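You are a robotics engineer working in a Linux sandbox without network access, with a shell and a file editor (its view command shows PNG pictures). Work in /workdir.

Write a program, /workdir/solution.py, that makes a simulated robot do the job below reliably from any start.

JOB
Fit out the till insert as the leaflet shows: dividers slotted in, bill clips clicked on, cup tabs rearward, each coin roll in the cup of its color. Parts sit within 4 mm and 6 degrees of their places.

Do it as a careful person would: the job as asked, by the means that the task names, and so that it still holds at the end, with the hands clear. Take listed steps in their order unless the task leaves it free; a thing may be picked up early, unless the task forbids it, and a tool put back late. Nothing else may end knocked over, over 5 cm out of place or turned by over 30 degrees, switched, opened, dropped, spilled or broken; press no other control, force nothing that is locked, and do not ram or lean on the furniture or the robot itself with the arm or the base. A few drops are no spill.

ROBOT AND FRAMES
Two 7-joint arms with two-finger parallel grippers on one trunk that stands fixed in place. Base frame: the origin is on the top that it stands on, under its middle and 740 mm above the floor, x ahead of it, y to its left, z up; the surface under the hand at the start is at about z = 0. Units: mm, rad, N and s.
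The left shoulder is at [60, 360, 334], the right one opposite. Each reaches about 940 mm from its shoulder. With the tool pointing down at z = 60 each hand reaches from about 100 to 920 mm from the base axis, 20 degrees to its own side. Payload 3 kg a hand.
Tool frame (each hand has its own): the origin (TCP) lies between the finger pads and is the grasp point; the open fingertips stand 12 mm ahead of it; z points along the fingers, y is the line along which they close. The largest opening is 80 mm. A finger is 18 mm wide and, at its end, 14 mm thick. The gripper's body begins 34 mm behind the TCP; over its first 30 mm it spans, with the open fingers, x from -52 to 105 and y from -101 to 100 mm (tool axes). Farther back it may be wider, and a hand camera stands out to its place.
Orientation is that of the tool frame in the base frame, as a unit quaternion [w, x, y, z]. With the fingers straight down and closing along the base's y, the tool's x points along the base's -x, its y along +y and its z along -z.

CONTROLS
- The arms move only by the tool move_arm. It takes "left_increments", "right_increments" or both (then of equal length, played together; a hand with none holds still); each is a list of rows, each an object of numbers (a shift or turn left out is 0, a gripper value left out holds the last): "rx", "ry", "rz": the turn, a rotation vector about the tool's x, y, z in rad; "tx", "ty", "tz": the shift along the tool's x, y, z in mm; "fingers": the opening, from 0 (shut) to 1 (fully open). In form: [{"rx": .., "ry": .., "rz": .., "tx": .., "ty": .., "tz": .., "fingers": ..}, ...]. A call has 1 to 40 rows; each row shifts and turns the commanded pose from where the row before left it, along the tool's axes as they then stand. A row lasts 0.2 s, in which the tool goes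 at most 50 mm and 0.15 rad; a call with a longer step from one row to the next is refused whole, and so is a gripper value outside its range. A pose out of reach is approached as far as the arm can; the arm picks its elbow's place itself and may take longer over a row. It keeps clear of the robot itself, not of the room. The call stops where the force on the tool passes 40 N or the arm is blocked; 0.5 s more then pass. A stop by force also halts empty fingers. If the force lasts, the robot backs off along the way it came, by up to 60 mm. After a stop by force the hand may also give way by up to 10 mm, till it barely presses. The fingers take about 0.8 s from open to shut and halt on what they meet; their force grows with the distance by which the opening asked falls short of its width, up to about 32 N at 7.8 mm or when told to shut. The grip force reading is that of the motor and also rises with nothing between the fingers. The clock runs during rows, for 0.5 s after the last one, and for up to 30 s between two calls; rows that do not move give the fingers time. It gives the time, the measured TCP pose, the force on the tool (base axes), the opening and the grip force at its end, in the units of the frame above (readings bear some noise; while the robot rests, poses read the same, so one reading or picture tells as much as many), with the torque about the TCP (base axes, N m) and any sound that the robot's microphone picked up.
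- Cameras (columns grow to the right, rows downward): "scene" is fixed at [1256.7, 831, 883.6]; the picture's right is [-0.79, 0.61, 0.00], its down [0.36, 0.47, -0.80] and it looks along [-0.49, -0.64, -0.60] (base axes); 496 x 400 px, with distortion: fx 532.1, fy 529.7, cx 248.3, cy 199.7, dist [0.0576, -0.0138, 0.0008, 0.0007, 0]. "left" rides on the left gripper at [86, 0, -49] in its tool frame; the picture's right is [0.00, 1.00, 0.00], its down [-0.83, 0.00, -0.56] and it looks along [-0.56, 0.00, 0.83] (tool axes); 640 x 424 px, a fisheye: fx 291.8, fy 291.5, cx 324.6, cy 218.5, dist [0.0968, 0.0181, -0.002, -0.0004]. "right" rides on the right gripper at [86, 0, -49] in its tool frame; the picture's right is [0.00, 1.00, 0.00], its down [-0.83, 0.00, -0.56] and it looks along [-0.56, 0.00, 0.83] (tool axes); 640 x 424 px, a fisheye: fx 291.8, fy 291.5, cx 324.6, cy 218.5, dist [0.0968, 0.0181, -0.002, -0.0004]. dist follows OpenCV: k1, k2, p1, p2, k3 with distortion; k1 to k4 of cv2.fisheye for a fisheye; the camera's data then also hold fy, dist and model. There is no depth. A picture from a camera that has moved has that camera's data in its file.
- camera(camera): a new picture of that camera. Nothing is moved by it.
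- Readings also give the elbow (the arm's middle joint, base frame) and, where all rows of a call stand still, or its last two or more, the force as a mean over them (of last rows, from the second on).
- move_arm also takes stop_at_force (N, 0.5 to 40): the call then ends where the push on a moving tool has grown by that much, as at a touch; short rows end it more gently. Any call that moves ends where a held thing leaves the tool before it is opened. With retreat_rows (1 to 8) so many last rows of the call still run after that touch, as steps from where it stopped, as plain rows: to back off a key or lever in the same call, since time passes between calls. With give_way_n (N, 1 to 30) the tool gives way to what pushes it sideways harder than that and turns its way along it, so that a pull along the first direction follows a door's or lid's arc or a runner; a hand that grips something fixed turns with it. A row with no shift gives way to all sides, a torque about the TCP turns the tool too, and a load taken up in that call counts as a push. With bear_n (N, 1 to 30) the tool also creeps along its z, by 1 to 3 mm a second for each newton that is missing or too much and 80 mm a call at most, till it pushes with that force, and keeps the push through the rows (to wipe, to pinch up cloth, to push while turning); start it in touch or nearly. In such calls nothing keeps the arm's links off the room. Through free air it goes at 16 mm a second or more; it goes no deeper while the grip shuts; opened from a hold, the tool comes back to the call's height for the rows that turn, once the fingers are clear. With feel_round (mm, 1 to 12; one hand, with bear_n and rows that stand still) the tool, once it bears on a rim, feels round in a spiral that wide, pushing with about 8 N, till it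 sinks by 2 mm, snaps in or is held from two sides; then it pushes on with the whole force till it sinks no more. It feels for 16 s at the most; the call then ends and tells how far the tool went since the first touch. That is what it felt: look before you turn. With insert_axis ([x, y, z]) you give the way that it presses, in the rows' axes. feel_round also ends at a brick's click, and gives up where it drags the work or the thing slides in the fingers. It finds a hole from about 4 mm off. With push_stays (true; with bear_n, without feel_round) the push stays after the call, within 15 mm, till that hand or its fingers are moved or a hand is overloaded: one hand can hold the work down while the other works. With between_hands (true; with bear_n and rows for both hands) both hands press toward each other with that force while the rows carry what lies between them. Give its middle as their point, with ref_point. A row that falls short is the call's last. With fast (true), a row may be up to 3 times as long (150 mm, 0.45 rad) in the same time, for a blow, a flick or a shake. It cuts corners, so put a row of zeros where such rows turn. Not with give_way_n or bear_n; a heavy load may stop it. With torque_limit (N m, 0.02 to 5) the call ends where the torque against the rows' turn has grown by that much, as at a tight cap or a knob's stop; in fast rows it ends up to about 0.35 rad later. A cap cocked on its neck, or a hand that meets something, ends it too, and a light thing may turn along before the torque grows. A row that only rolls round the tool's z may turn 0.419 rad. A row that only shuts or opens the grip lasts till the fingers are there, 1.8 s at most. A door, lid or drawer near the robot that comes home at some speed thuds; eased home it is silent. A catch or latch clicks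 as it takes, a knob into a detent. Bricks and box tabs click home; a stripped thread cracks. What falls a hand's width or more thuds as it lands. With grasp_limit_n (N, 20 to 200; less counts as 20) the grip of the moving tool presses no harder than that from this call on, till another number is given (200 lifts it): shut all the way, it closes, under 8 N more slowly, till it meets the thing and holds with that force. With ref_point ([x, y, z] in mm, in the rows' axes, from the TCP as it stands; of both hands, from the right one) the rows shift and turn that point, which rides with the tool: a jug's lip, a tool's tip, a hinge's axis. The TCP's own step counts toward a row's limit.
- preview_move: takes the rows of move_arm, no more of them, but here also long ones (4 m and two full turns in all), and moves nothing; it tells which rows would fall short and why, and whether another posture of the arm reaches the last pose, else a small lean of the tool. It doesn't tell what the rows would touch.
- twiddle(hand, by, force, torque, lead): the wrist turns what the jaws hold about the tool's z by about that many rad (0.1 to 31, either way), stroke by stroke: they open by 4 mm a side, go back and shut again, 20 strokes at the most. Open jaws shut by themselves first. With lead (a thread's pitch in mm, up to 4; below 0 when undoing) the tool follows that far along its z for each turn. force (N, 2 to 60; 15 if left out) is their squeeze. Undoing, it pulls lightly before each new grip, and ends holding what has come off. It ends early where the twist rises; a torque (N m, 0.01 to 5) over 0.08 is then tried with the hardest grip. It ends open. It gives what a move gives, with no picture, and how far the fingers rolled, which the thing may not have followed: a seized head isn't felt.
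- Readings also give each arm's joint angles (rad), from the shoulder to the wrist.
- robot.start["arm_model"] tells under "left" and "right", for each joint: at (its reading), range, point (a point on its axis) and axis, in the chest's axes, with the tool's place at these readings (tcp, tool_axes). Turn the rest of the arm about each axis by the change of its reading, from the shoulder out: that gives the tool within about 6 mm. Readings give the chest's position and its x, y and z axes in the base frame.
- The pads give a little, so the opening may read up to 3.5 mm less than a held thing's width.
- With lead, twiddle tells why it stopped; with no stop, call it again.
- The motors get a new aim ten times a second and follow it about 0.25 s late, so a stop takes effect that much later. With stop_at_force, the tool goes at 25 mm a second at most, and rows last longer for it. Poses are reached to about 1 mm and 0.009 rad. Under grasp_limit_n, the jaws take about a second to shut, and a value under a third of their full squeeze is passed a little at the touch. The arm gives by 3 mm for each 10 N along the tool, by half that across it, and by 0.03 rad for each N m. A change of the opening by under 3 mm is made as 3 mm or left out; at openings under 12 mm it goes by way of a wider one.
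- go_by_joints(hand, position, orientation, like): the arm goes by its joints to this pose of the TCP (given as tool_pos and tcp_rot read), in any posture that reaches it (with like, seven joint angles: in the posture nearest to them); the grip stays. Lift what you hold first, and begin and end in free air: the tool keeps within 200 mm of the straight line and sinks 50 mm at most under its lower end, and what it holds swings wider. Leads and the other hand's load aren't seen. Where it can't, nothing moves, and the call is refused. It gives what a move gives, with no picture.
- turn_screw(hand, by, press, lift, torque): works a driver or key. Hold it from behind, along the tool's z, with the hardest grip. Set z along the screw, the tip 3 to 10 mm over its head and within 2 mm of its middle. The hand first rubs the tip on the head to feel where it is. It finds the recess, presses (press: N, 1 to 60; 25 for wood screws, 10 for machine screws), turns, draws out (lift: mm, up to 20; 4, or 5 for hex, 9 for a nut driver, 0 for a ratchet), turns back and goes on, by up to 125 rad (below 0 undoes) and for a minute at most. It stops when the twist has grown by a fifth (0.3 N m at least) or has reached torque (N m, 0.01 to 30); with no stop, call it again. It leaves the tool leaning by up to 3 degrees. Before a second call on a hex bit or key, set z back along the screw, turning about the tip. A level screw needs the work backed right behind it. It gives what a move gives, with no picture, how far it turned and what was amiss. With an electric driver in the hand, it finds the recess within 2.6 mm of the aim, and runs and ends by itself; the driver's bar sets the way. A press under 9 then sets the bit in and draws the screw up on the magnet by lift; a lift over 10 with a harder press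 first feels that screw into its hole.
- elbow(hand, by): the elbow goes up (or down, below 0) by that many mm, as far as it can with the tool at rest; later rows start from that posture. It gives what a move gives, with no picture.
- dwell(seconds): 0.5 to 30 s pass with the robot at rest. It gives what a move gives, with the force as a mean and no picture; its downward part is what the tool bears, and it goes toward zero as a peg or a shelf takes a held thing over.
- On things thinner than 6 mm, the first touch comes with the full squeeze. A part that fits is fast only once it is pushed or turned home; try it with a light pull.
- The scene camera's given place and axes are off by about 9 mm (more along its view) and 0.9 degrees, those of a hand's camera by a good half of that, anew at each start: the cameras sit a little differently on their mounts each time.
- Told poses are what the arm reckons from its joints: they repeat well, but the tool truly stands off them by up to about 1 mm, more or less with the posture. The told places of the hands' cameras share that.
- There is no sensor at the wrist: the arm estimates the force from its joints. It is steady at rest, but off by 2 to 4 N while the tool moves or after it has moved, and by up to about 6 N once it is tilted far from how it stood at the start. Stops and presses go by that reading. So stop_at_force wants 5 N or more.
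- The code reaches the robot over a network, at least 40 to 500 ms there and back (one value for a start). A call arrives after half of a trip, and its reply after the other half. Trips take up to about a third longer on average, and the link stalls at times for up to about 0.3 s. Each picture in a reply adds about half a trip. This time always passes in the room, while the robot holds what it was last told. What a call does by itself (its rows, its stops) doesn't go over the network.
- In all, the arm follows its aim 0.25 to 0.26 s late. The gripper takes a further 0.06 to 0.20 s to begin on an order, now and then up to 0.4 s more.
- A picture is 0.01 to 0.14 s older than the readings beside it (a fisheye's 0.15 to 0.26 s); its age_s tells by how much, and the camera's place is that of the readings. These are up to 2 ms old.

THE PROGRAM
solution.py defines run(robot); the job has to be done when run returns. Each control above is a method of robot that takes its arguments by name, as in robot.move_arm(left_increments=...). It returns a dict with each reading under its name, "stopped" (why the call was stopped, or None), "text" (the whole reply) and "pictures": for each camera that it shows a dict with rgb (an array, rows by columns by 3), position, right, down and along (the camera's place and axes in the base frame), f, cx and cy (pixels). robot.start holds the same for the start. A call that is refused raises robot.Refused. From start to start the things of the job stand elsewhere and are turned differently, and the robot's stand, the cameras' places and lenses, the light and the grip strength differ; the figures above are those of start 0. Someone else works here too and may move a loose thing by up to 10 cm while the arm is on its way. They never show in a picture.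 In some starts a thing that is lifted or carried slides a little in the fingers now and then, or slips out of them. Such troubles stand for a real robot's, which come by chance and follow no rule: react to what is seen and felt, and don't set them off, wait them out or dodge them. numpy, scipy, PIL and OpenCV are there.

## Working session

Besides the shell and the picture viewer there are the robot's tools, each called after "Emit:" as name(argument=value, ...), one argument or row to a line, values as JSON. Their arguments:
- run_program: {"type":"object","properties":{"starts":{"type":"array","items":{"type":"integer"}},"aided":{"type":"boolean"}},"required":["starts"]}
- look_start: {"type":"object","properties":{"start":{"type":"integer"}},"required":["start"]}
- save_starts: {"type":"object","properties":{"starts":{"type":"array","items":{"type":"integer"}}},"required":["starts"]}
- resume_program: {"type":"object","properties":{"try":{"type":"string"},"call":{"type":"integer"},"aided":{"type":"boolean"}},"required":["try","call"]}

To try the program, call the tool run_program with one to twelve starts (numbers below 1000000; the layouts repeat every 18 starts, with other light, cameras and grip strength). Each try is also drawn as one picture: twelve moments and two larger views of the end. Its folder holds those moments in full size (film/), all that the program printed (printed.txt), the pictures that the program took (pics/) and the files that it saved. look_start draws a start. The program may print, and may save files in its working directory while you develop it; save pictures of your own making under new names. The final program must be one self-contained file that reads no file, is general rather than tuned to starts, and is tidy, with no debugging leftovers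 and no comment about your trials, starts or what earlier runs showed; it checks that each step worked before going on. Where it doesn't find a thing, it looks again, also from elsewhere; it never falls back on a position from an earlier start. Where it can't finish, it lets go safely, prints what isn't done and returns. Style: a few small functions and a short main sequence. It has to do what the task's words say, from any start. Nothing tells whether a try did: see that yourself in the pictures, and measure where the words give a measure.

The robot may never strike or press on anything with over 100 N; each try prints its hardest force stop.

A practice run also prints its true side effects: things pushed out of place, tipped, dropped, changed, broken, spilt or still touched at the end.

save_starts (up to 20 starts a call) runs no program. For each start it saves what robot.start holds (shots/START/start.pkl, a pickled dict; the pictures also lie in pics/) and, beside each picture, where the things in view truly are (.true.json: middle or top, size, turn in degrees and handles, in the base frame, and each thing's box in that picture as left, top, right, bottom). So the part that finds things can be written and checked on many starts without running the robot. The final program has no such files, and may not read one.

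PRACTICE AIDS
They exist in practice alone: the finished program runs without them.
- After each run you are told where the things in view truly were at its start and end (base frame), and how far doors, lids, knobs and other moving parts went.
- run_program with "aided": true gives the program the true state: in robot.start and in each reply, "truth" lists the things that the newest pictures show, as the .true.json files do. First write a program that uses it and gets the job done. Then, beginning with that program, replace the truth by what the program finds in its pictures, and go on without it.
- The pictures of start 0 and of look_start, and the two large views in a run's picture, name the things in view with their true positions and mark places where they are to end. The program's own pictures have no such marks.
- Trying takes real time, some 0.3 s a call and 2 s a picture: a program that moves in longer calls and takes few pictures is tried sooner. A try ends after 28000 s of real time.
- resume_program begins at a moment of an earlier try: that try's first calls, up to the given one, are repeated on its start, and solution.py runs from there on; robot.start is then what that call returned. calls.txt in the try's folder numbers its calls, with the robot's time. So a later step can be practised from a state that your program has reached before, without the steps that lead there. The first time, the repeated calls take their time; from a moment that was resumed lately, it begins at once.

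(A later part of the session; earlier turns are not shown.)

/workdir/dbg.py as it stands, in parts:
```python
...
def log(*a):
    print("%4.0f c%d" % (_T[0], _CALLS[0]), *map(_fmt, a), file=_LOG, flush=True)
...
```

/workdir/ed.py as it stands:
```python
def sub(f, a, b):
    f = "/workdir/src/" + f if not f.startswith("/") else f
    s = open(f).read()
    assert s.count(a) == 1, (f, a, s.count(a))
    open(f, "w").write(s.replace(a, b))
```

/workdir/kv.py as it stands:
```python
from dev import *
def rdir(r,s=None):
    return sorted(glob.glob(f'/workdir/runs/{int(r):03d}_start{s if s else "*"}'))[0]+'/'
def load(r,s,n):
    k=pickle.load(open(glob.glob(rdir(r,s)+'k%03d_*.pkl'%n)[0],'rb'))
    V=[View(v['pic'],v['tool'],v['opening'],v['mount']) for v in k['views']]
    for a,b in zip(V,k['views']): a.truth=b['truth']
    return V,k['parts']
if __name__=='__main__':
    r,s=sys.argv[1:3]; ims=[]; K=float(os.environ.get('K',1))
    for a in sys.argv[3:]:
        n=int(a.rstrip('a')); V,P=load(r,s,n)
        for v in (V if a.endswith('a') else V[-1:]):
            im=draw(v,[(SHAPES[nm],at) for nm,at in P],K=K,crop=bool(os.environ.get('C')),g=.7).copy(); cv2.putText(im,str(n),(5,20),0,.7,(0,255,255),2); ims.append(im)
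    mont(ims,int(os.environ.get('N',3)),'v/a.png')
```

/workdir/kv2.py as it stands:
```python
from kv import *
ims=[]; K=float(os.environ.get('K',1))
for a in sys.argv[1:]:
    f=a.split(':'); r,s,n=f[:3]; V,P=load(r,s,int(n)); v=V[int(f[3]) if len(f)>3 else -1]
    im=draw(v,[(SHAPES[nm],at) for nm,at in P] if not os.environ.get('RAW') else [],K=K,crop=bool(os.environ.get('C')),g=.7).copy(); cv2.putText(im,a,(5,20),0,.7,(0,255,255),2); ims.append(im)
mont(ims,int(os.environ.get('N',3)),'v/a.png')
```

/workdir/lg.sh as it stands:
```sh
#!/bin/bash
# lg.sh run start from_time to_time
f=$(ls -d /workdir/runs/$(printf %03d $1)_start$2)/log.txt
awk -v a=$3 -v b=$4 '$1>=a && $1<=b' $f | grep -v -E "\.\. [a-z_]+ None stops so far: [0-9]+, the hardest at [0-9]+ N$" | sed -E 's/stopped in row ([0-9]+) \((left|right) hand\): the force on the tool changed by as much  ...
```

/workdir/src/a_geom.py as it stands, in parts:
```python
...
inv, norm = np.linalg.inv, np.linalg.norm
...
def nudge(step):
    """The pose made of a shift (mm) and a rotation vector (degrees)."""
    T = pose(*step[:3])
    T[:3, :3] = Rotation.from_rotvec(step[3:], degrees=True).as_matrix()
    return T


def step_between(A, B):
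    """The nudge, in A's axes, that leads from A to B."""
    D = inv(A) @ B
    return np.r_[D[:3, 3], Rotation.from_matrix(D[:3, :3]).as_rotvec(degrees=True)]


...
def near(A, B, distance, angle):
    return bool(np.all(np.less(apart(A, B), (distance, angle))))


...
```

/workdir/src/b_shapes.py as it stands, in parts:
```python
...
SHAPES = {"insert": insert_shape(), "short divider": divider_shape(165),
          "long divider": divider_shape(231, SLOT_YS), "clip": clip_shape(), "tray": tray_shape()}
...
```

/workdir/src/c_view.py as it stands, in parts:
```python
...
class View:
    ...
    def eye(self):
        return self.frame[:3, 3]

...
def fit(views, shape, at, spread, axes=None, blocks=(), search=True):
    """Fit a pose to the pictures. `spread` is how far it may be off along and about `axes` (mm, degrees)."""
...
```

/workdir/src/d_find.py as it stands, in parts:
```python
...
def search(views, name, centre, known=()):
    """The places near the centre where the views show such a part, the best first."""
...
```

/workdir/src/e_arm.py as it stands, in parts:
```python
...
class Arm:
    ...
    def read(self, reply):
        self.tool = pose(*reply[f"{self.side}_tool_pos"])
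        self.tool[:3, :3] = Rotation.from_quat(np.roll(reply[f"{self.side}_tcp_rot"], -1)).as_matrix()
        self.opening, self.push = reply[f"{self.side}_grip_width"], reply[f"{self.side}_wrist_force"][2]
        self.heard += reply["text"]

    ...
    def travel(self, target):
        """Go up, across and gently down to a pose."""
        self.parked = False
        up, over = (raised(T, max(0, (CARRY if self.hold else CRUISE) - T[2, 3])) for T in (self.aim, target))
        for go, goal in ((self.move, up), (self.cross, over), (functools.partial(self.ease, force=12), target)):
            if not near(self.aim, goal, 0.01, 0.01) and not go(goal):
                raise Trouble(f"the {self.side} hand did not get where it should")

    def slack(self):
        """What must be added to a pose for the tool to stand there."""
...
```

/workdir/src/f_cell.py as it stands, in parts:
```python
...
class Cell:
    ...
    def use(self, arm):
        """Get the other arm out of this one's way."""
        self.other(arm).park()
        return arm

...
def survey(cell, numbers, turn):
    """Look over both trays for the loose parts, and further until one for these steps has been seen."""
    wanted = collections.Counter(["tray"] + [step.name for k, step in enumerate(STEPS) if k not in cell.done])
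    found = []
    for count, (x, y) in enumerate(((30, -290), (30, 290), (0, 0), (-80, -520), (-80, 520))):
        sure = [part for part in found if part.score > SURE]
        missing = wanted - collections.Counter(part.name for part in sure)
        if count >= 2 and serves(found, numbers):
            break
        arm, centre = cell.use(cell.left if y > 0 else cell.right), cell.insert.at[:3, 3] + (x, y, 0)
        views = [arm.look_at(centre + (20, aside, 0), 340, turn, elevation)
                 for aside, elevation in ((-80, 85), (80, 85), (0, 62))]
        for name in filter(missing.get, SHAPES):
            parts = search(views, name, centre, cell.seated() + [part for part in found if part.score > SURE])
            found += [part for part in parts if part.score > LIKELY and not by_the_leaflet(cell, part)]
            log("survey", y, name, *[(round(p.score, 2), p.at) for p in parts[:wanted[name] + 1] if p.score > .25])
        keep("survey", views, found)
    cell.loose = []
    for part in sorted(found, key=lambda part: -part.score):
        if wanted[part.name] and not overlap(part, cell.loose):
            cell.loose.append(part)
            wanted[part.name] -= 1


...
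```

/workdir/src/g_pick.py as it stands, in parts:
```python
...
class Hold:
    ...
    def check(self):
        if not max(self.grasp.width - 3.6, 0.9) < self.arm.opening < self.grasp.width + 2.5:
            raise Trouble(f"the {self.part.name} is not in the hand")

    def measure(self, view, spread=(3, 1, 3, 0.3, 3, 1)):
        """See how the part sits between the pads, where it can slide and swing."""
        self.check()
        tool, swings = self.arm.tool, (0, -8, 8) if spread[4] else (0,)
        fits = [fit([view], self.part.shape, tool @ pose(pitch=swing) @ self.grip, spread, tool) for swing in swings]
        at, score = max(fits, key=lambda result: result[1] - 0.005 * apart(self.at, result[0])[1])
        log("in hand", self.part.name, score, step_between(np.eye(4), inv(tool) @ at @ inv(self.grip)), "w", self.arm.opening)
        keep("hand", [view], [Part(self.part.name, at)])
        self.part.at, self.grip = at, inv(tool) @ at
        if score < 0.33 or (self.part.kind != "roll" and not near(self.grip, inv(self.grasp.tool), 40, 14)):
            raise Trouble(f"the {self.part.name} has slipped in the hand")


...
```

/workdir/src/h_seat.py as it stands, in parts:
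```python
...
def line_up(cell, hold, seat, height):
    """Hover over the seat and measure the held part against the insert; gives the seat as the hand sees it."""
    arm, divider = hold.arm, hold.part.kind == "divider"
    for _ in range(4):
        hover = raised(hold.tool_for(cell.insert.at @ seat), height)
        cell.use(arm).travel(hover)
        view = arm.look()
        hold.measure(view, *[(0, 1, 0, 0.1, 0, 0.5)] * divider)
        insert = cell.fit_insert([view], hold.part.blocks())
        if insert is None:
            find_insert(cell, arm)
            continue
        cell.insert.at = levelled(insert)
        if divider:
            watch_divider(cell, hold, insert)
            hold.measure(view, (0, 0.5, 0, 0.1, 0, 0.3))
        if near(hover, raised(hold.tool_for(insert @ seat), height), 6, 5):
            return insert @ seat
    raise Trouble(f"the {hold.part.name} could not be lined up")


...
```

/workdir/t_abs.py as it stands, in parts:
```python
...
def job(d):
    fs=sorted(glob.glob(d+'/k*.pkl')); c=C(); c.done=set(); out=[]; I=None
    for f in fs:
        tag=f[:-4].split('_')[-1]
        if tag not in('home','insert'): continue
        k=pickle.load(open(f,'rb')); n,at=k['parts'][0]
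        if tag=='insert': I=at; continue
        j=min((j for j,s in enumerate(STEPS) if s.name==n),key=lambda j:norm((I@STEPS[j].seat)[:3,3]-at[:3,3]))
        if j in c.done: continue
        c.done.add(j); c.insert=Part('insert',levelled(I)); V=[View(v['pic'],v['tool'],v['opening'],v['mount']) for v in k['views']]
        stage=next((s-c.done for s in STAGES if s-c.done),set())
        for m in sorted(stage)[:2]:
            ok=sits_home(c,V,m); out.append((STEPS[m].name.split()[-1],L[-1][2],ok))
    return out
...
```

```bash
cd /workdir && W=190 ./lg.sh 30 59 330 450; cat > /tmp/t3.py <<'EOF'
import glob,re
for f in sorted(glob.glob('/workdir/runs/02[358]_start*/log.txt')+glob.glob('/workdir/runs/03*_start*/log.txt')):
    out=[];name=''
    for l in open(f):
        m=re.search(r'in hand (\w+) divider (\S+)',l)
        if m: name=m[1][0]; sc=m[2]
        m=re.search(r'stage \((.*?)\) (\w+) \[(.*?)\]',l)
        if m and (m[2]=='False' or '-4' in m[1]): out.append('%s%.0f(%s)'%(name.upper() if name=='l' else name,float(m[3].split()[2]),sc[2:]))
    print(f.split('/')[-2][1:].replace('_start',':'),' '.join(out))
EOF
python3 /tmp/t3.py
```

```text
 338 c167 .. move_arm TOUCH r32 TOUCH r32
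 338 c167 put down 37.80
 347 c174 truth long divider [436.0, 325.0, 31.0] 94.00 6 #38
 347 c174 find insert 0.63 <506.8 51.7 0.6 | 2.4 0.3 0.2>
 358 c180 insert 0.73 [0.2 0.3 0.3 0.0 0.1 -0.1] #39
 358 c180 home? long divider 0.08 [1.4 -0.3 0.2 -0.0 1.9 -2.2] #40
 373 c189 insert 0.70 [-0.2 -0.0 0.3 -0.0 0.1 0.0] #41
 373 c189 home? long divider 0.05 [0.0 -0.9 15.0 0.2 8.3 1.9] #42
 385 c198 survey -290 short divider
 385 c198 survey -290 long divider (0.42 <538.6 -351.0 6.0 | 179.9 0.1 0.0>)
 385 c198 survey -290 clip
 385 c198 survey -290 tray (0.33 <527.8 -239.8 -3.9 | 180.0 1.6 -0.0>)
 385 c198 survey -290 blue cup (0.69 <594.0 -236.8 4.3 | -4.3 0.2 0.5>) (0.30 <464.8 -236.6 4.9 | 4.9 -0.0 0.3>)
 385 c198 survey -290 green cup (0.71 <593.9 -325.4 4.3 | -1.0 0.2 -0.4>)
 385 c198 survey -290 orange cup (0.76 <464.6 -325.2 4.5 | 2.1 -0.3 -0.5>)
 385 c198 survey -290 grey cup (0.66 <464.8 -236.6 4.9 | 4.9 -0.0 0.3>) (0.37 <256.1 11.1 3.6 | 147.7 -4.8 -1.5>)
 385 c198 survey -290 blue roll (0.58 <469.7 -147.6 16.1 | -0.3 -0.5 0.0>)
 385 c198 survey -290 green roll
 385 c198 survey -290 orange roll
 385 c198 survey -290 grey roll (0.58 <599.4 -147.9 18.7 | -0.1 -0.5 0.0>) (0.33 <449.7 -280.2 21.9 | 4.2 1.5 0.0>) #43
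 429 c209 survey 290 short divider (0.74 <589.2 267.9 5.3 | -179.3 0.6 1.6>) (0.71 <589.9 227.1 3.7 | 0.4 -0.2 -1.8>)
 429 c209 survey 290 long divider (0.65 <439.5 325.7 11.8 | 93.3 2.7 1.3>) (0.42 <475.6 172.8 2.3 | -176.2 1.5 0.3>)
 429 c209 survey 290 clip (0.69 <577.1 324.8 42.2 | 1.5 0.2 -1.8>) (0.63 <576.4 383.2 42.4 | 1.1 0.3 -1.0>) (0.61 <522.3 502.9 11.2 | -14.1 -10.5 -87.9>)
 429 c209 survey 290 tray (0.53 <547.4 340.1 -1.5 | 0.7 0.0 -0.1>) (0.25 <543.3 357.1 4.0 | 90.6 -0.1 -1.9>)
 429 c209 survey 290 green roll (0.78 <509.8 323.0 12.9 | 159.0 2.1 0.0>)
 429 c209 survey 290 orange roll (0.82 <508.1 379.7 16.4 | -179.5 0.3 0.0>) #44
 429 c209 grasp 0 long divider 4.87 <439.5 325.7 11.8 | 93.3 2.7 1.3> <0.0 0.0 31.0 | -0.0 0.0 180.0> (20 4 0)
23:22 L-0(71) s-0(67) s0(64)
23:26 L-0(67) s1(75) s1(71)
23:29 L2(77) s0(66) s0(75)
23:30 L-0(61) s-0(63) s0(54)
23:33 L1(59) s1(69) s-0(72)
23:34 L-0(74) s-0(65) s-0(65)
25:36 L0(74) s0(73) s0(57)
25:37 L-0(61) s-0(57) s-0(61)
25:38 L-0(58) s0(48) s-0(55)
25:42 L0(60) s-0(68) s0(65)
25:46 L-1(74) s0(68) s-0(64)
25:48 L-1(68) s1(75) s-0(58)
25:49 L-1(67) s2(80) s0(65)
25:50 L-1(74) s1(67) s-0(75)
28:49 L2(66) s1(86) s0(55)
28:51 L0(69) s-0(48) s-0(63)
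28:52 L-0(71) s-0(53) s-1(55)
28:53 L-1(58) s0(64) s-1(63)
28:54 L-0(62) s0(49) s-1(48)
28:55 L-1(75) s-0(41) s-0(56)
28:56 L2(63) s-1(66) s-1(67)
28:57 L-0(70) s1(61) s3(48) s2(53)
30:49 L-0(77) s1(82) s0(64)
30:56 L1(67) s-0(62) s-1(72)
30:58 L-1(66) s-0(58) s-1(65)
30:59 L15(34) L13(37) L12(36) L3(66) s1(56) s0(62)
30:60 L-1(67) s-0(50) s-1(61)
30:61 L-1(67) s-1(63) s-1(65)
30:62 L-0(72) s0(56) s0(59)
30:63 L0(61) s-0(51) s-0(71)
```

```bash
cd /workdir && K=1.5 N=2 python3 kv2.py 30:59:6 30:59:17 30:59:9 30:58:6; W=190 ./lg.sh 30 59 430 490
```

```text
 465 c214 refit long divider 0.70 [0.7 -0.4 2.0 -0.7 0.5 0.3] #45
 472 c219 refit long divider 0.71 [0.3 0.1 0.8 -0.8 -0.2 -0.1] #46
 478 c224 closed long divider 3.30 [0.7 -0.5 0.6 -0.2 -0.1 -0.6]
 490 c230 truth long divider [549.0, 52.0, 72.0] 92.00 1
 490 c230 in hand long divider 0.65 [-0.0 2.1 0.0 -0.0 -0.0 0.2] w 3.30 #47
 490 c230 insert 0.75 [2.3 0.3 0.2 0.0 0.1 -0.2] #48
```

View /workdir/v/a.png

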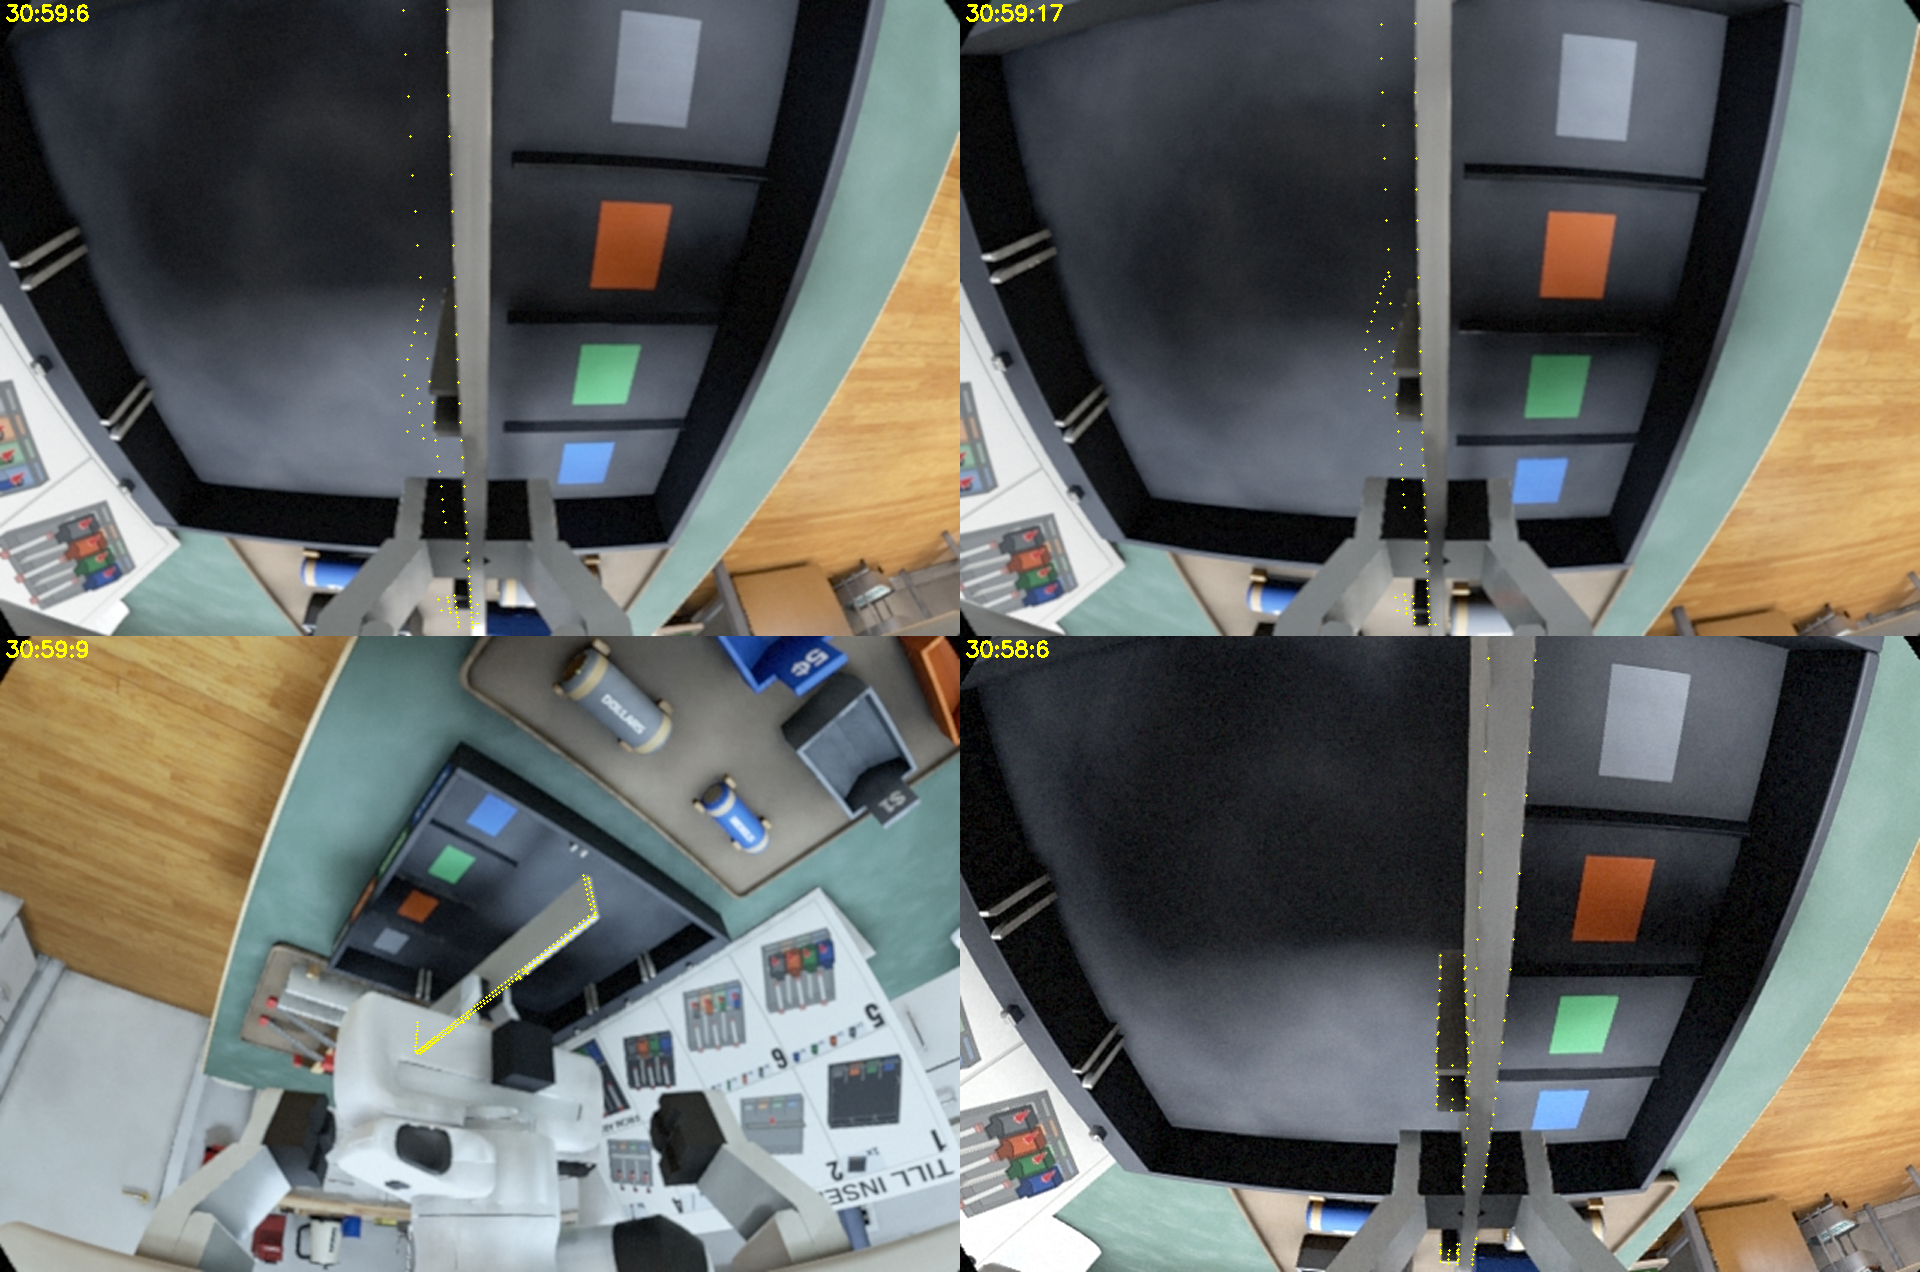

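```bash
cd /workdir && cat > /tmp/t4.py <<'EOF'
import glob,re
for f in sorted(glob.glob('/workdir/runs/02[358]_start*/log.txt')+glob.glob('/workdir/runs/03*_start*/log.txt')):
    out=[];fresh=False
    for l in open(f):
        if ' closed ' in l: fresh=True
        m=re.search(r'in hand ([a-z ]+) (\d\S+) \[(.*?)\]',l)
        if m and fresh: out.append('%s%.1f'%({'divider':'D','clip':'K','cup':'U','roll':'R'}[m[1].split()[-1]],float(m[3].split()[1]))); fresh=False
    print(f.split('/')[-2][1:].replace('_start',':'),' '.join(out))
EOF
python3 /tmp/t4.py; grep calibrated runs/030_start59/log.txt
```

```text
23:22 D-0.7 D-0.2 D-0.2 K0.8 K1.0 K-0.4 K0.3 U-0.6 U-0.3 U-0.4 U-0.3 R0.1 R-0.0 R-0.5 R0.1
23:26 D1.1 D-0.6 D-1.2 K1.2 K1.3 K1.1 U0.2 U-0.1 U0.4 U0.2 R0.8 R-0.8 R-0.7 R0.6
23:29 D0.2 D-1.0 D-1.2 K1.1 K1.0 K0.5 K-0.3 U-0.1 U-0.3 U-0.5 U-0.1 R0.3 R-0.7 R-0.8 R0.2
23:30 D1.3 D-1.1 D0.8 K-0.8 K-0.9 K-0.8 U0.4 U0.6 U0.6 U0.7 R0.5 R1.0 R0.8 R0.1
23:33 D1.3 D-0.1 D-0.2 K0.6 K1.0 K0.8 U0.1 U0.3 U-0.1 U0.2 R0.5 R0.2 R0.2 R-0.1
23:34 D0.9 D-1.0 D-1.3 K1.6 K1.6 K1.5 K-0.3 U-0.1 U0.2 U-0.2 U-0.1 R0.7 R-1.0 R-0.9 R-0.3
25:36 D-1.3 D-0.0 D-0.2 K-0.0 K-0.3 K0.1 U-0.1 U-0.4 U-0.3 U-0.2 R-0.5 R0.1 R-0.0 R-0.1
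25:37 D-0.3 D1.5 D1.4 K0.1 K0.6 K-1.1 K-0.8 K0.6 K0.6 U0.1 U0.3 U-0.0 U0.1 R-0.4 R1.2 R-0.4 R0.9
25:38 D-0.6 D0.8 D1.2 K-0.8 K-1.1 K-0.8 U0.1 U0.5 U0.1 U-0.1 R-0.4 R1.1 R1.0 R-0.5
25:42 D-0.1 D1.3 D-1.2 K0.3 K-0.1 K0.5 K-0.4 K-0.8 K-0.2 U-0.1 U-0.6 U-0.5 U-0.6 R0.4 R-0.9 R-1.1 R0.2
25:46 D1.5 D-0.4 D0.3 K-0.5 K-0.4 K1.0 K0.2 U0.9 U0.8 U0.6 U0.5 R0.5 R0.1 R0.2 R0.3
25:48 D0.9 D-0.9 D1.1 K-0.8 K-0.8 K-0.7 U0.5 U0.7 U0.5 U0.5 R-0.0 R1.4 R1.0 R-0.3
25:49 D-1.1 D-1.0 D1.1 K-1.0 K-0.9 K1.9 K0.9 U0.3 U1.1 U0.2 U0.5 R0.0 R0.1 R0.8 R0.8 R-0.3
25:50 D-1.1 D-0.0 D0.2 K0.7 K0.5 K-0.8 K0.4 U-0.6 U-0.3 U-0.2 U-0.3 R-0.3 R-0.2 R-0.3 R0.1
28:49 D-0.4 D-0.8 D1.0 K-0.6 K-0.6 K2.5 K0.6 U-0.1 U0.3 U0.1 U0.2 R-0.3 R1.1 R1.2
28:51 D0.5 D-1.1 D-0.9 K1.3 K1.5 K1.9 U-0.3 U0.0 U-0.4 U-0.2 R0.6 R0.2 R-1.0 R-0.8
28:52 D-1.1 D-0.4 D-0.4 K0.7 K0.6 K-0.4 K0.1 U-0.4 U-0.5 U-0.5 U-0.3 R-0.5 R-0.1 R-0.3 R0.2
28:53 D-0.1 D1.7 D1.6 K-1.0 K-0.0 K0.4 K0.8 K0.2 K0.5 U0.3 U0.2 U0.4 U0.4 R-0.5 R1.2 R-0.6 R1.3
28:54 D0.2 D-0.9 D1.1 K-0.6 K-0.8 K-0.9 U0.9 U0.9 U0.7 U0.7 R0.3 R0.7 R0.6 R0.0
28:55 D-0.4 D1.4 D1.2 K1.0 K0.6 K0.6 K0.2 K-0.8 K-0.9 U0.4 U0.1 U0.2 U0.2 R-0.5 R0.9 R-0.5 R1.2
28:56 D-0.7 D0.6 D0.8 K-1.2 K-1.3 K-1.5 U0.1 U0.1 U0.4 U0.4 R-0.2 R0.4
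28:57 D1.5 D0.9 D0.9 K-0.1 K0.3 K0.1 K1.6 K-0.1 U0.3 U0.3 U0.5 U0.3 R0.0 R1.0 R1.1 R0.2
30:49 D-0.5 D-0.6 D1.4 K-0.6 K-0.7 K2.0 K0.8 U0.4 U0.4 U0.1 U0.2 R-0.2 R0.9 R1.1 R-0.0
30:56 D-0.9 D-0.1 D0.4 K-1.3 K-1.2 K-1.5 U-0.2 U0.1 U0.2 U0.2 R-0.1 R0.2 R0.4 R-0.3
30:58 D-0.5 D0.7 D0.6 K-1.0 K-1.1 K0.3 K0.1 U0.3 U0.1 U0.2 U-0.0 R-0.3 R0.3 R-0.4 R0.6
30:59 D-1.5 D2.1 D1.2 D0.8 K0.1 K0.4 K0.1 U0.8 U0.7 U0.9 U0.7 R0.7 R1.4 R1.0 R0.0
30:60 D0.0 D-0.9 D1.5 K0.2 K0.6 K0.1 K0.5 K-0.5 K0.7 U0.7 U0.8 U0.6 U0.6 R-0.5 R1.7 R1.4 R-0.2
30:61 D-0.3 D-1.2 D1.3 K-1.0 K-0.8 K0.4 K1.0 K0.3 U0.4 U0.0 U0.2 U0.4 R-0.4 R1.2 R0.9 R-0.2
30:62 D-0.2 D-0.9 D-1.2 K1.1 K1.3 K1.2 U-0.4 U-0.3 U-0.0 U-0.3 R0.6 R-0.7 R-0.9 R0.3
30:63 D1.6 D-0.3 D-0.2 K0.6 K0.4 K-0.1 K-0.3 K-0.5 U0.2 U0.3 U0.1 U0.4 R0.3 R-0.4 R-0.2 R-0.0
  28 c19 calibrated left [7.1 7.3 7.1 6.9 7.0] [2.9 -1.2 -1.1 0.2 -0.1 -0.3] <508.0 48.1 -0.0 | 1.4 0.0 0.0>
  52 c35 calibrated right [7.2 6.9 7.4 7.1 6.7] [-1.5 1.6 -3.2 0.1 0.3 -0.2] <506.3 47.4 0.2 | 1.6 0.0 0.0>
```

```bash
cd /workdir && cat > /tmp/t5.py <<'EOF'
import sys; sys.path.insert(0,'/workdir')
from kv import *
import re
for f in sorted(glob.glob('/workdir/runs/02[58]_start*/log.txt')+glob.glob('/workdir/runs/03*_start*/log.txt')):
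    out=[];fresh=False;L=open(f).read().split('\n'); r,s=f.split('/')[-2].split('_start')
    for i,l in enumerate(L):
        if ' closed ' in l: fresh=True
        m=re.search(r'in hand ([a-z ]+) (\d\S+) \[(.*?)\]',l)
        if m and fresh:
            fresh=False
            if 'divider' not in m[1]: continue
            n=int(L[i+1].split()[-2]); k=pickle.load(open(glob.glob(rdir(r,s)+'k%03d_*.pkl'%n)[0],'rb')); V,P=load(r,s,n); tool=k['views'][0]['tool']
            d=np.array(m[3].split(),float); at0=tool@inv(nudge(d))@inv(tool)@P[0][1]
            at,sc=fit(V,SHAPES[m[1]],at0,(0,2.2,0,.1,0,.5),tool); e=step_between(np.eye(4),inv(tool)@at@inv(at0)@tool)
            if abs(e[1]-d[1])>.35 or abs(sc-float(m[2]))>.04: out.append('%s y %.1f->%.1f yaw %.1f->%.1f sc %s->%.2f;'%(m[1][0],d[1],e[1],d[5],e[5],m[2],sc))
    if out: print(r,s,*out)
EOF
python3 /tmp/t5.py
```

```text
030 59 l y -1.5->2.5 yaw 0.1->0.2 sc 0.33->0.70;
```

```bash
cd /workdir && W=200 ./lg.sh 30 49 785 830; W=200 ./lg.sh 30 56 140 175;  W=200 ./lg.sh 30 61 375 400; W=200 ./lg.sh 30 61 570 590; W=200 ./lg.sh 30 59 755 772
```

```text
 786 c471 insert 0.67 [0.3 -0.3 0.2 -0.0 0.0 0.1] #76
 786 c471 home? grey cup 0.76 [0.2 -0.1 0.3 -0.7 -0.1 -0.2] #77
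 786 c471 grasp 10 blue roll 4.04 <520.9 -216.3 15.7 | 2.1 -0.6 0.0> <0.0 0.0 8.0 | 180.0 0.0 180.0> (38.00 22.00 0)
 794 c476 refit blue roll 0.73 [-0.1 0.2 0.6 -0.0 0.7 0.3] #78
 800 c481 refit blue roll 0.83 [0.2 0.1 -0.6 -0.0 0.3 -0.0] #79
 807 c486 closed blue roll 21.40 [0.9 0.5 -0.6 0.3 0.2 -0.3]
 809 c488 .. move_arm stopped in row 3 (right hand): the held thing left the tool; the commanded pose is now the measured one stopped in row 3 (right hand): the held thing left the tool; the commanded
 809 c488 TROUBLE the right hand did not get where it should
 819 c495 truth nickel roll [524.0, -217.0, 15.0] -90.00 15 #80
 819 c495 find insert 0.57 <522.8 -48.4 -0.9 | -0.3 0.7 -0.0>
 830 c501 insert 0.71 [0.5 0.2 0.2 0.0 0.0 -0.2] #81
 830 c501 home? blue roll 0.08 [-4.1 4.0 1.7 0.0 -0.2 0.1] #82

 150 c58 refused it found no way there; nothing moved
 152 c59 refused it found no way there; nothing moved
 154 c60 .. move_arm None right hand out of reach, approached as far as the arm can: row 4 (row 4: the arm is stretched; short by 14.0 mm and 0.087 rad)
 154 c60 TROUBLE the right hand did not get where it should
 156 c62 .. move_arm None right hand out of reach, approached as far as the arm can: row 1 (row 1: the arm is stretched; short by 6.0 mm and 0.0 rad) #4
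 165 c66 find insert 0.60 <541.9 69.6 -0.2 | 0.4 0.1 0.3>

 379 c187 refit clip 0.82 [1.0 0.7 0.1 0.1 -0.7 -0.2] #31
 387 c192 refit clip 0.76 [-0.3 -0.0 -0.9 -0.0 -0.1 0.0] #32
 395 c197 closed clip 19.50 [0.5 0.1 -0.3 0.3 -0.2 0.2]
 397 c198 .. move_arm stopped in row 4 (left hand): the held thing left the tool; the commanded pose is now the measured one stopped in row 4 (left hand): the held thing left the tool; the commanded p
 397 c198 TROUBLE the clip is not in the hand

 576 c269 refit clip 0.71 [1.4 1.1 -1.6 -0.8 0.2 0.2] #42
 584 c274 truth bill clip [506.0, 470.0, 10.0] 98.00 90
 584 c274 refit clip 0.08 [0.2 0.1 -0.3 -0.2 0.0 0.0] #43
 584 c274 TROUBLE the clip is not where it was

 756 c411 insert 0.68 [-0.2 1.4 0.0 0.1 0.0 -0.1] #82
 756 c411 home? clip 0.71 [0.5 0.0 1.4 -0.8 -0.3 -0.3] #83
 756 c411 grasp 5 clip -1.01 <522.3 502.9 11.2 | -14.1 -10.5 -87.9> <102.4 -7.0 -33.8 | 0.0 0.0 -90.0> (20 9 3)
 764 c416 refit clip 0.53 [-0.0 -0.9 -0.0 -0.8 -0.2 0.5] #84
 767 c417 .. move_arm None heard: thud
 770 c421 truth bill clip [545.0, 545.0, 9.0] 2.00 17
 770 c421 refit clip 0.11 [0.0 -0.1 0.0 -0.1 -0.0 0.0] #85
 770 c421 TROUBLE the clip is not where it was
```

```bash
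cd /workdir && W=230 ./lg.sh 30 56 110 300 | grep -v survey | head -60; grep -c "refused" runs/0[23]*_start*/log.txt | grep -v ":0"
```

```text
 150 c58 refused it found no way there; nothing moved
 152 c59 refused it found no way there; nothing moved
 154 c60 .. move_arm None right hand out of reach, approached as far as the arm can: row 4 (row 4: the arm is stretched; short by 14.0 mm and 0.087 rad)
 154 c60 TROUBLE the right hand did not get where it should
 156 c62 .. move_arm None right hand out of reach, approached as far as the arm can: row 1 (row 1: the arm is stretched; short by 6.0 mm and 0.0 rad) #4
 165 c66 find insert 0.60 <541.9 69.6 -0.2 | 0.4 0.1 0.3>
 222 c85 grasp 0 long divider 4.61 <450.7 348.9 4.9 | 91.0 0.5 -1.0> <0.0 0.0 31.0 | -0.0 0.0 180.0> (20 4 0)
 256 c90 refit long divider 0.77 [-2.1 -0.2 0.1 1.1 1.3 0.0] #7
 263 c95 refit long divider 0.75 [-0.3 0.1 0.5 0.0 0.2 0.0] #8
 270 c100 closed long divider 3.40 [0.3 0.1 -0.1 -0.1 -0.2 0.3]
 283 c106 truth long divider [584.0, 71.0, 76.0] 90.00 1
 283 c106 in hand long divider 0.67 [0.0 -0.9 0.0 0.0 0.0 -0.6] w 3.40 #9
 283 c106 insert 0.76 [-0.4 -1.3 0.1 -0.0 0.0 0.3] #10
 287 c109 insert 0.66 [2.4 0.4 -0.6 -0.0 -0.1 -0.3] #11
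 287 c109 in hand long divider 0.73 [1.3 0.0 -0.5 -0.0 -0.3 -0.0] w 3.40 #12
 287 c109 in hand long divider 0.67 [-0.0 0.0 0.0 -0.0 0.0 -0.0] w 3.40 #13
 292 c113 stage (-2 25 11) True [-2.1 -0.6 31.2 0.0 2.3 0.4]
 294 c114 stage (2.30 25 11) True [0.2 -0.2 31.9 -0.2 2.4 0.3]
 295 c115 stage (2.30 23 0) True [0.8 -0.0 25.3 -0.2 -0.2 0.1]
 296 c116 stage (1 18 0) True [0.9 -0.1 17.9 -0.0 -0.2 0.3]
 298 c117 stage (0.50 -4 0) True [0.7 -0.7 0.7 -0.0 -0.3 0.3]
runs/020_start24/log.txt:2
runs/021_start24/log.txt:1
runs/021_start27/log.txt:1
runs/024_start37/log.txt:1
runs/024_start42/log.txt:3
runs/025_start37/log.txt:1
runs/025_start42/log.txt:1
runs/028_start55/log.txt:1
runs/028_start56/log.txt:14
runs/030_start56/log.txt:2
runs/030_start60/log.txt:1
```

```bash
cd /workdir && W=230 ./lg.sh 30 56 60 230 | grep -E "long div|tray|short"; grep -h "survey 290 long" runs/02[358]*/log.txt runs/03*/log.txt | sed -E 's/<[^>]*>//g' | awk '{print $7,$9}' | tr -d '(' | sort | head -12 | tr '\n' ';'
```

```text
 68 c44 survey -290 short divider
 68 c44 survey -290 long divider
 68 c44 survey -290 tray (0.42 <531.6 -240.2 -10.5 | -179.5 0.2 -0.0>)
 113 c54 survey 290 short divider (0.75 <607.1 278.7 3.4 | -178.9 0.4 1.4>) (0.70 <607.9 239.0 3.8 | 0.8 0.3 -0.7>) (0.35 <684.1 109.6 1.8 | -90.6 -1.3 0.3>)
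 113 c54 survey 290 long divider (0.48 <450.0 349.0 5.3 | 91.3 -0.3 -0.7>)
 113 c54 survey 290 tray (0.53 <564.2 351.3 -2.0 | 1.1 -0.3 0.1>)
 154 c60 .. move_arm None right hand out of reach, approached as far as the arm can: row 4 (row 4: the arm is stretched; short by 14.0 mm and 0.087 rad)
 156 c62 .. move_arm None right hand out of reach, approached as far as the arm can: row 1 (row 1: the arm is stretched; short by 6.0 mm and 0.0 rad) #4
 180 c75 survey -290 short divider (0.26 <334.7 30.0 4.6 | -102.5 -0.0 0.5>)
 180 c75 survey -290 long divider
 180 c75 survey -290 tray (0.38 <531.3 -241.1 -9.2 | -179.4 -0.1 -0.7>)
 222 c85 survey 290 short divider (0.78 <607.0 278.5 3.5 | 1.2 -0.5 -1.3>) (0.73 <607.2 239.5 4.6 | 0.7 -0.2 -0.4>)
 222 c85 survey 290 long divider (0.61 <450.7 348.9 4.9 | 91.0 0.5 -1.0>) (0.28 <518.8 190.2 2.9 | 2.0 -1.3 -0.3>)
 222 c85 survey 290 tray (0.50 <564.4 351.0 -1.9 | 1.1 -0.3 -0.0>)
 222 c85 grasp 0 long divider 4.61 <450.7 348.9 4.9 | 91.0 0.5 -1.0> <0.0 0.0 31.0 | -0.0 0.0 180.0> (20 4 0)
0.48 ;0.52 ;0.52 ;0.53 ;0.53 0.33;0.54 ;0.54 ;0.55 ;0.56 ;0.57 0.38;0.58 ;0.59 ;
```

```bash
cd /workdir && cat > /tmp/e.py <<'EOF'
import sys; sys.path.insert(0,'/workdir')
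from ed import sub
sub("f_cell.py", '''        arm, centre = cell.use(cell.left if y > 0 else cell.right), cell.insert.at[:3, 3] + (x, y, 0)
''', '''        centre = cell.insert.at[:3, 3] + (x, y, 0)
        arm = cell.use(cell.left if centre[1] > 0 else cell.right)
''')
sub("h_seat.py", "[(0, 1, 0, 0.1, 0, 0.5)] * divider", "[(0, 2.2, 0, 0.1, 0, 0.5)] * divider")
sub("g_pick.py", "spread=(3, 1, 3, 0.3, 3, 1)", "spread=(3, 1.5, 3, 0.3, 3, 1)")
sub("e_arm.py", '''            if not near(self.aim, goal, 0.01, 0.01) and not go(goal):
''', '''            if not near(self.aim, goal, 0.01, 0.01) and not go(goal):
                if self.hold:
                    self.hold.check()
''')
EOF
python3 /tmp/e.py && ./build.sh dbg.py && (timeout 550 sed -e 's/ok=sits_home(c,V,m)/ok=offset_at_home(c,V,m) is not None/' -i t_abs.py; timeout 550 python3 t_abs.py 30)
```

```text
1304 solution.py
divider 24 passed 0 [(0.13, False), (0.14, False), (0.14, False), (0.15, False), (0.15, False), (0.16, False), (0.17, False)]
clip 40 passed 0 [(0.03, False), (0.03, False), (0.03, False), (0.03, False), (0.03, False), (0.03, False), (0.03, False)]
cup 56 passed 0 [(0.35, False), (0.35, False), (0.35, False), (0.36, False), (0.36, False), (0.37, False), (0.37, False)]
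roll 56 passed 0 [(0.11, False), (0.11, False), (0.13, False), (0.14, False), (0.15, False), (0.15, False), (0.16, False)]
```

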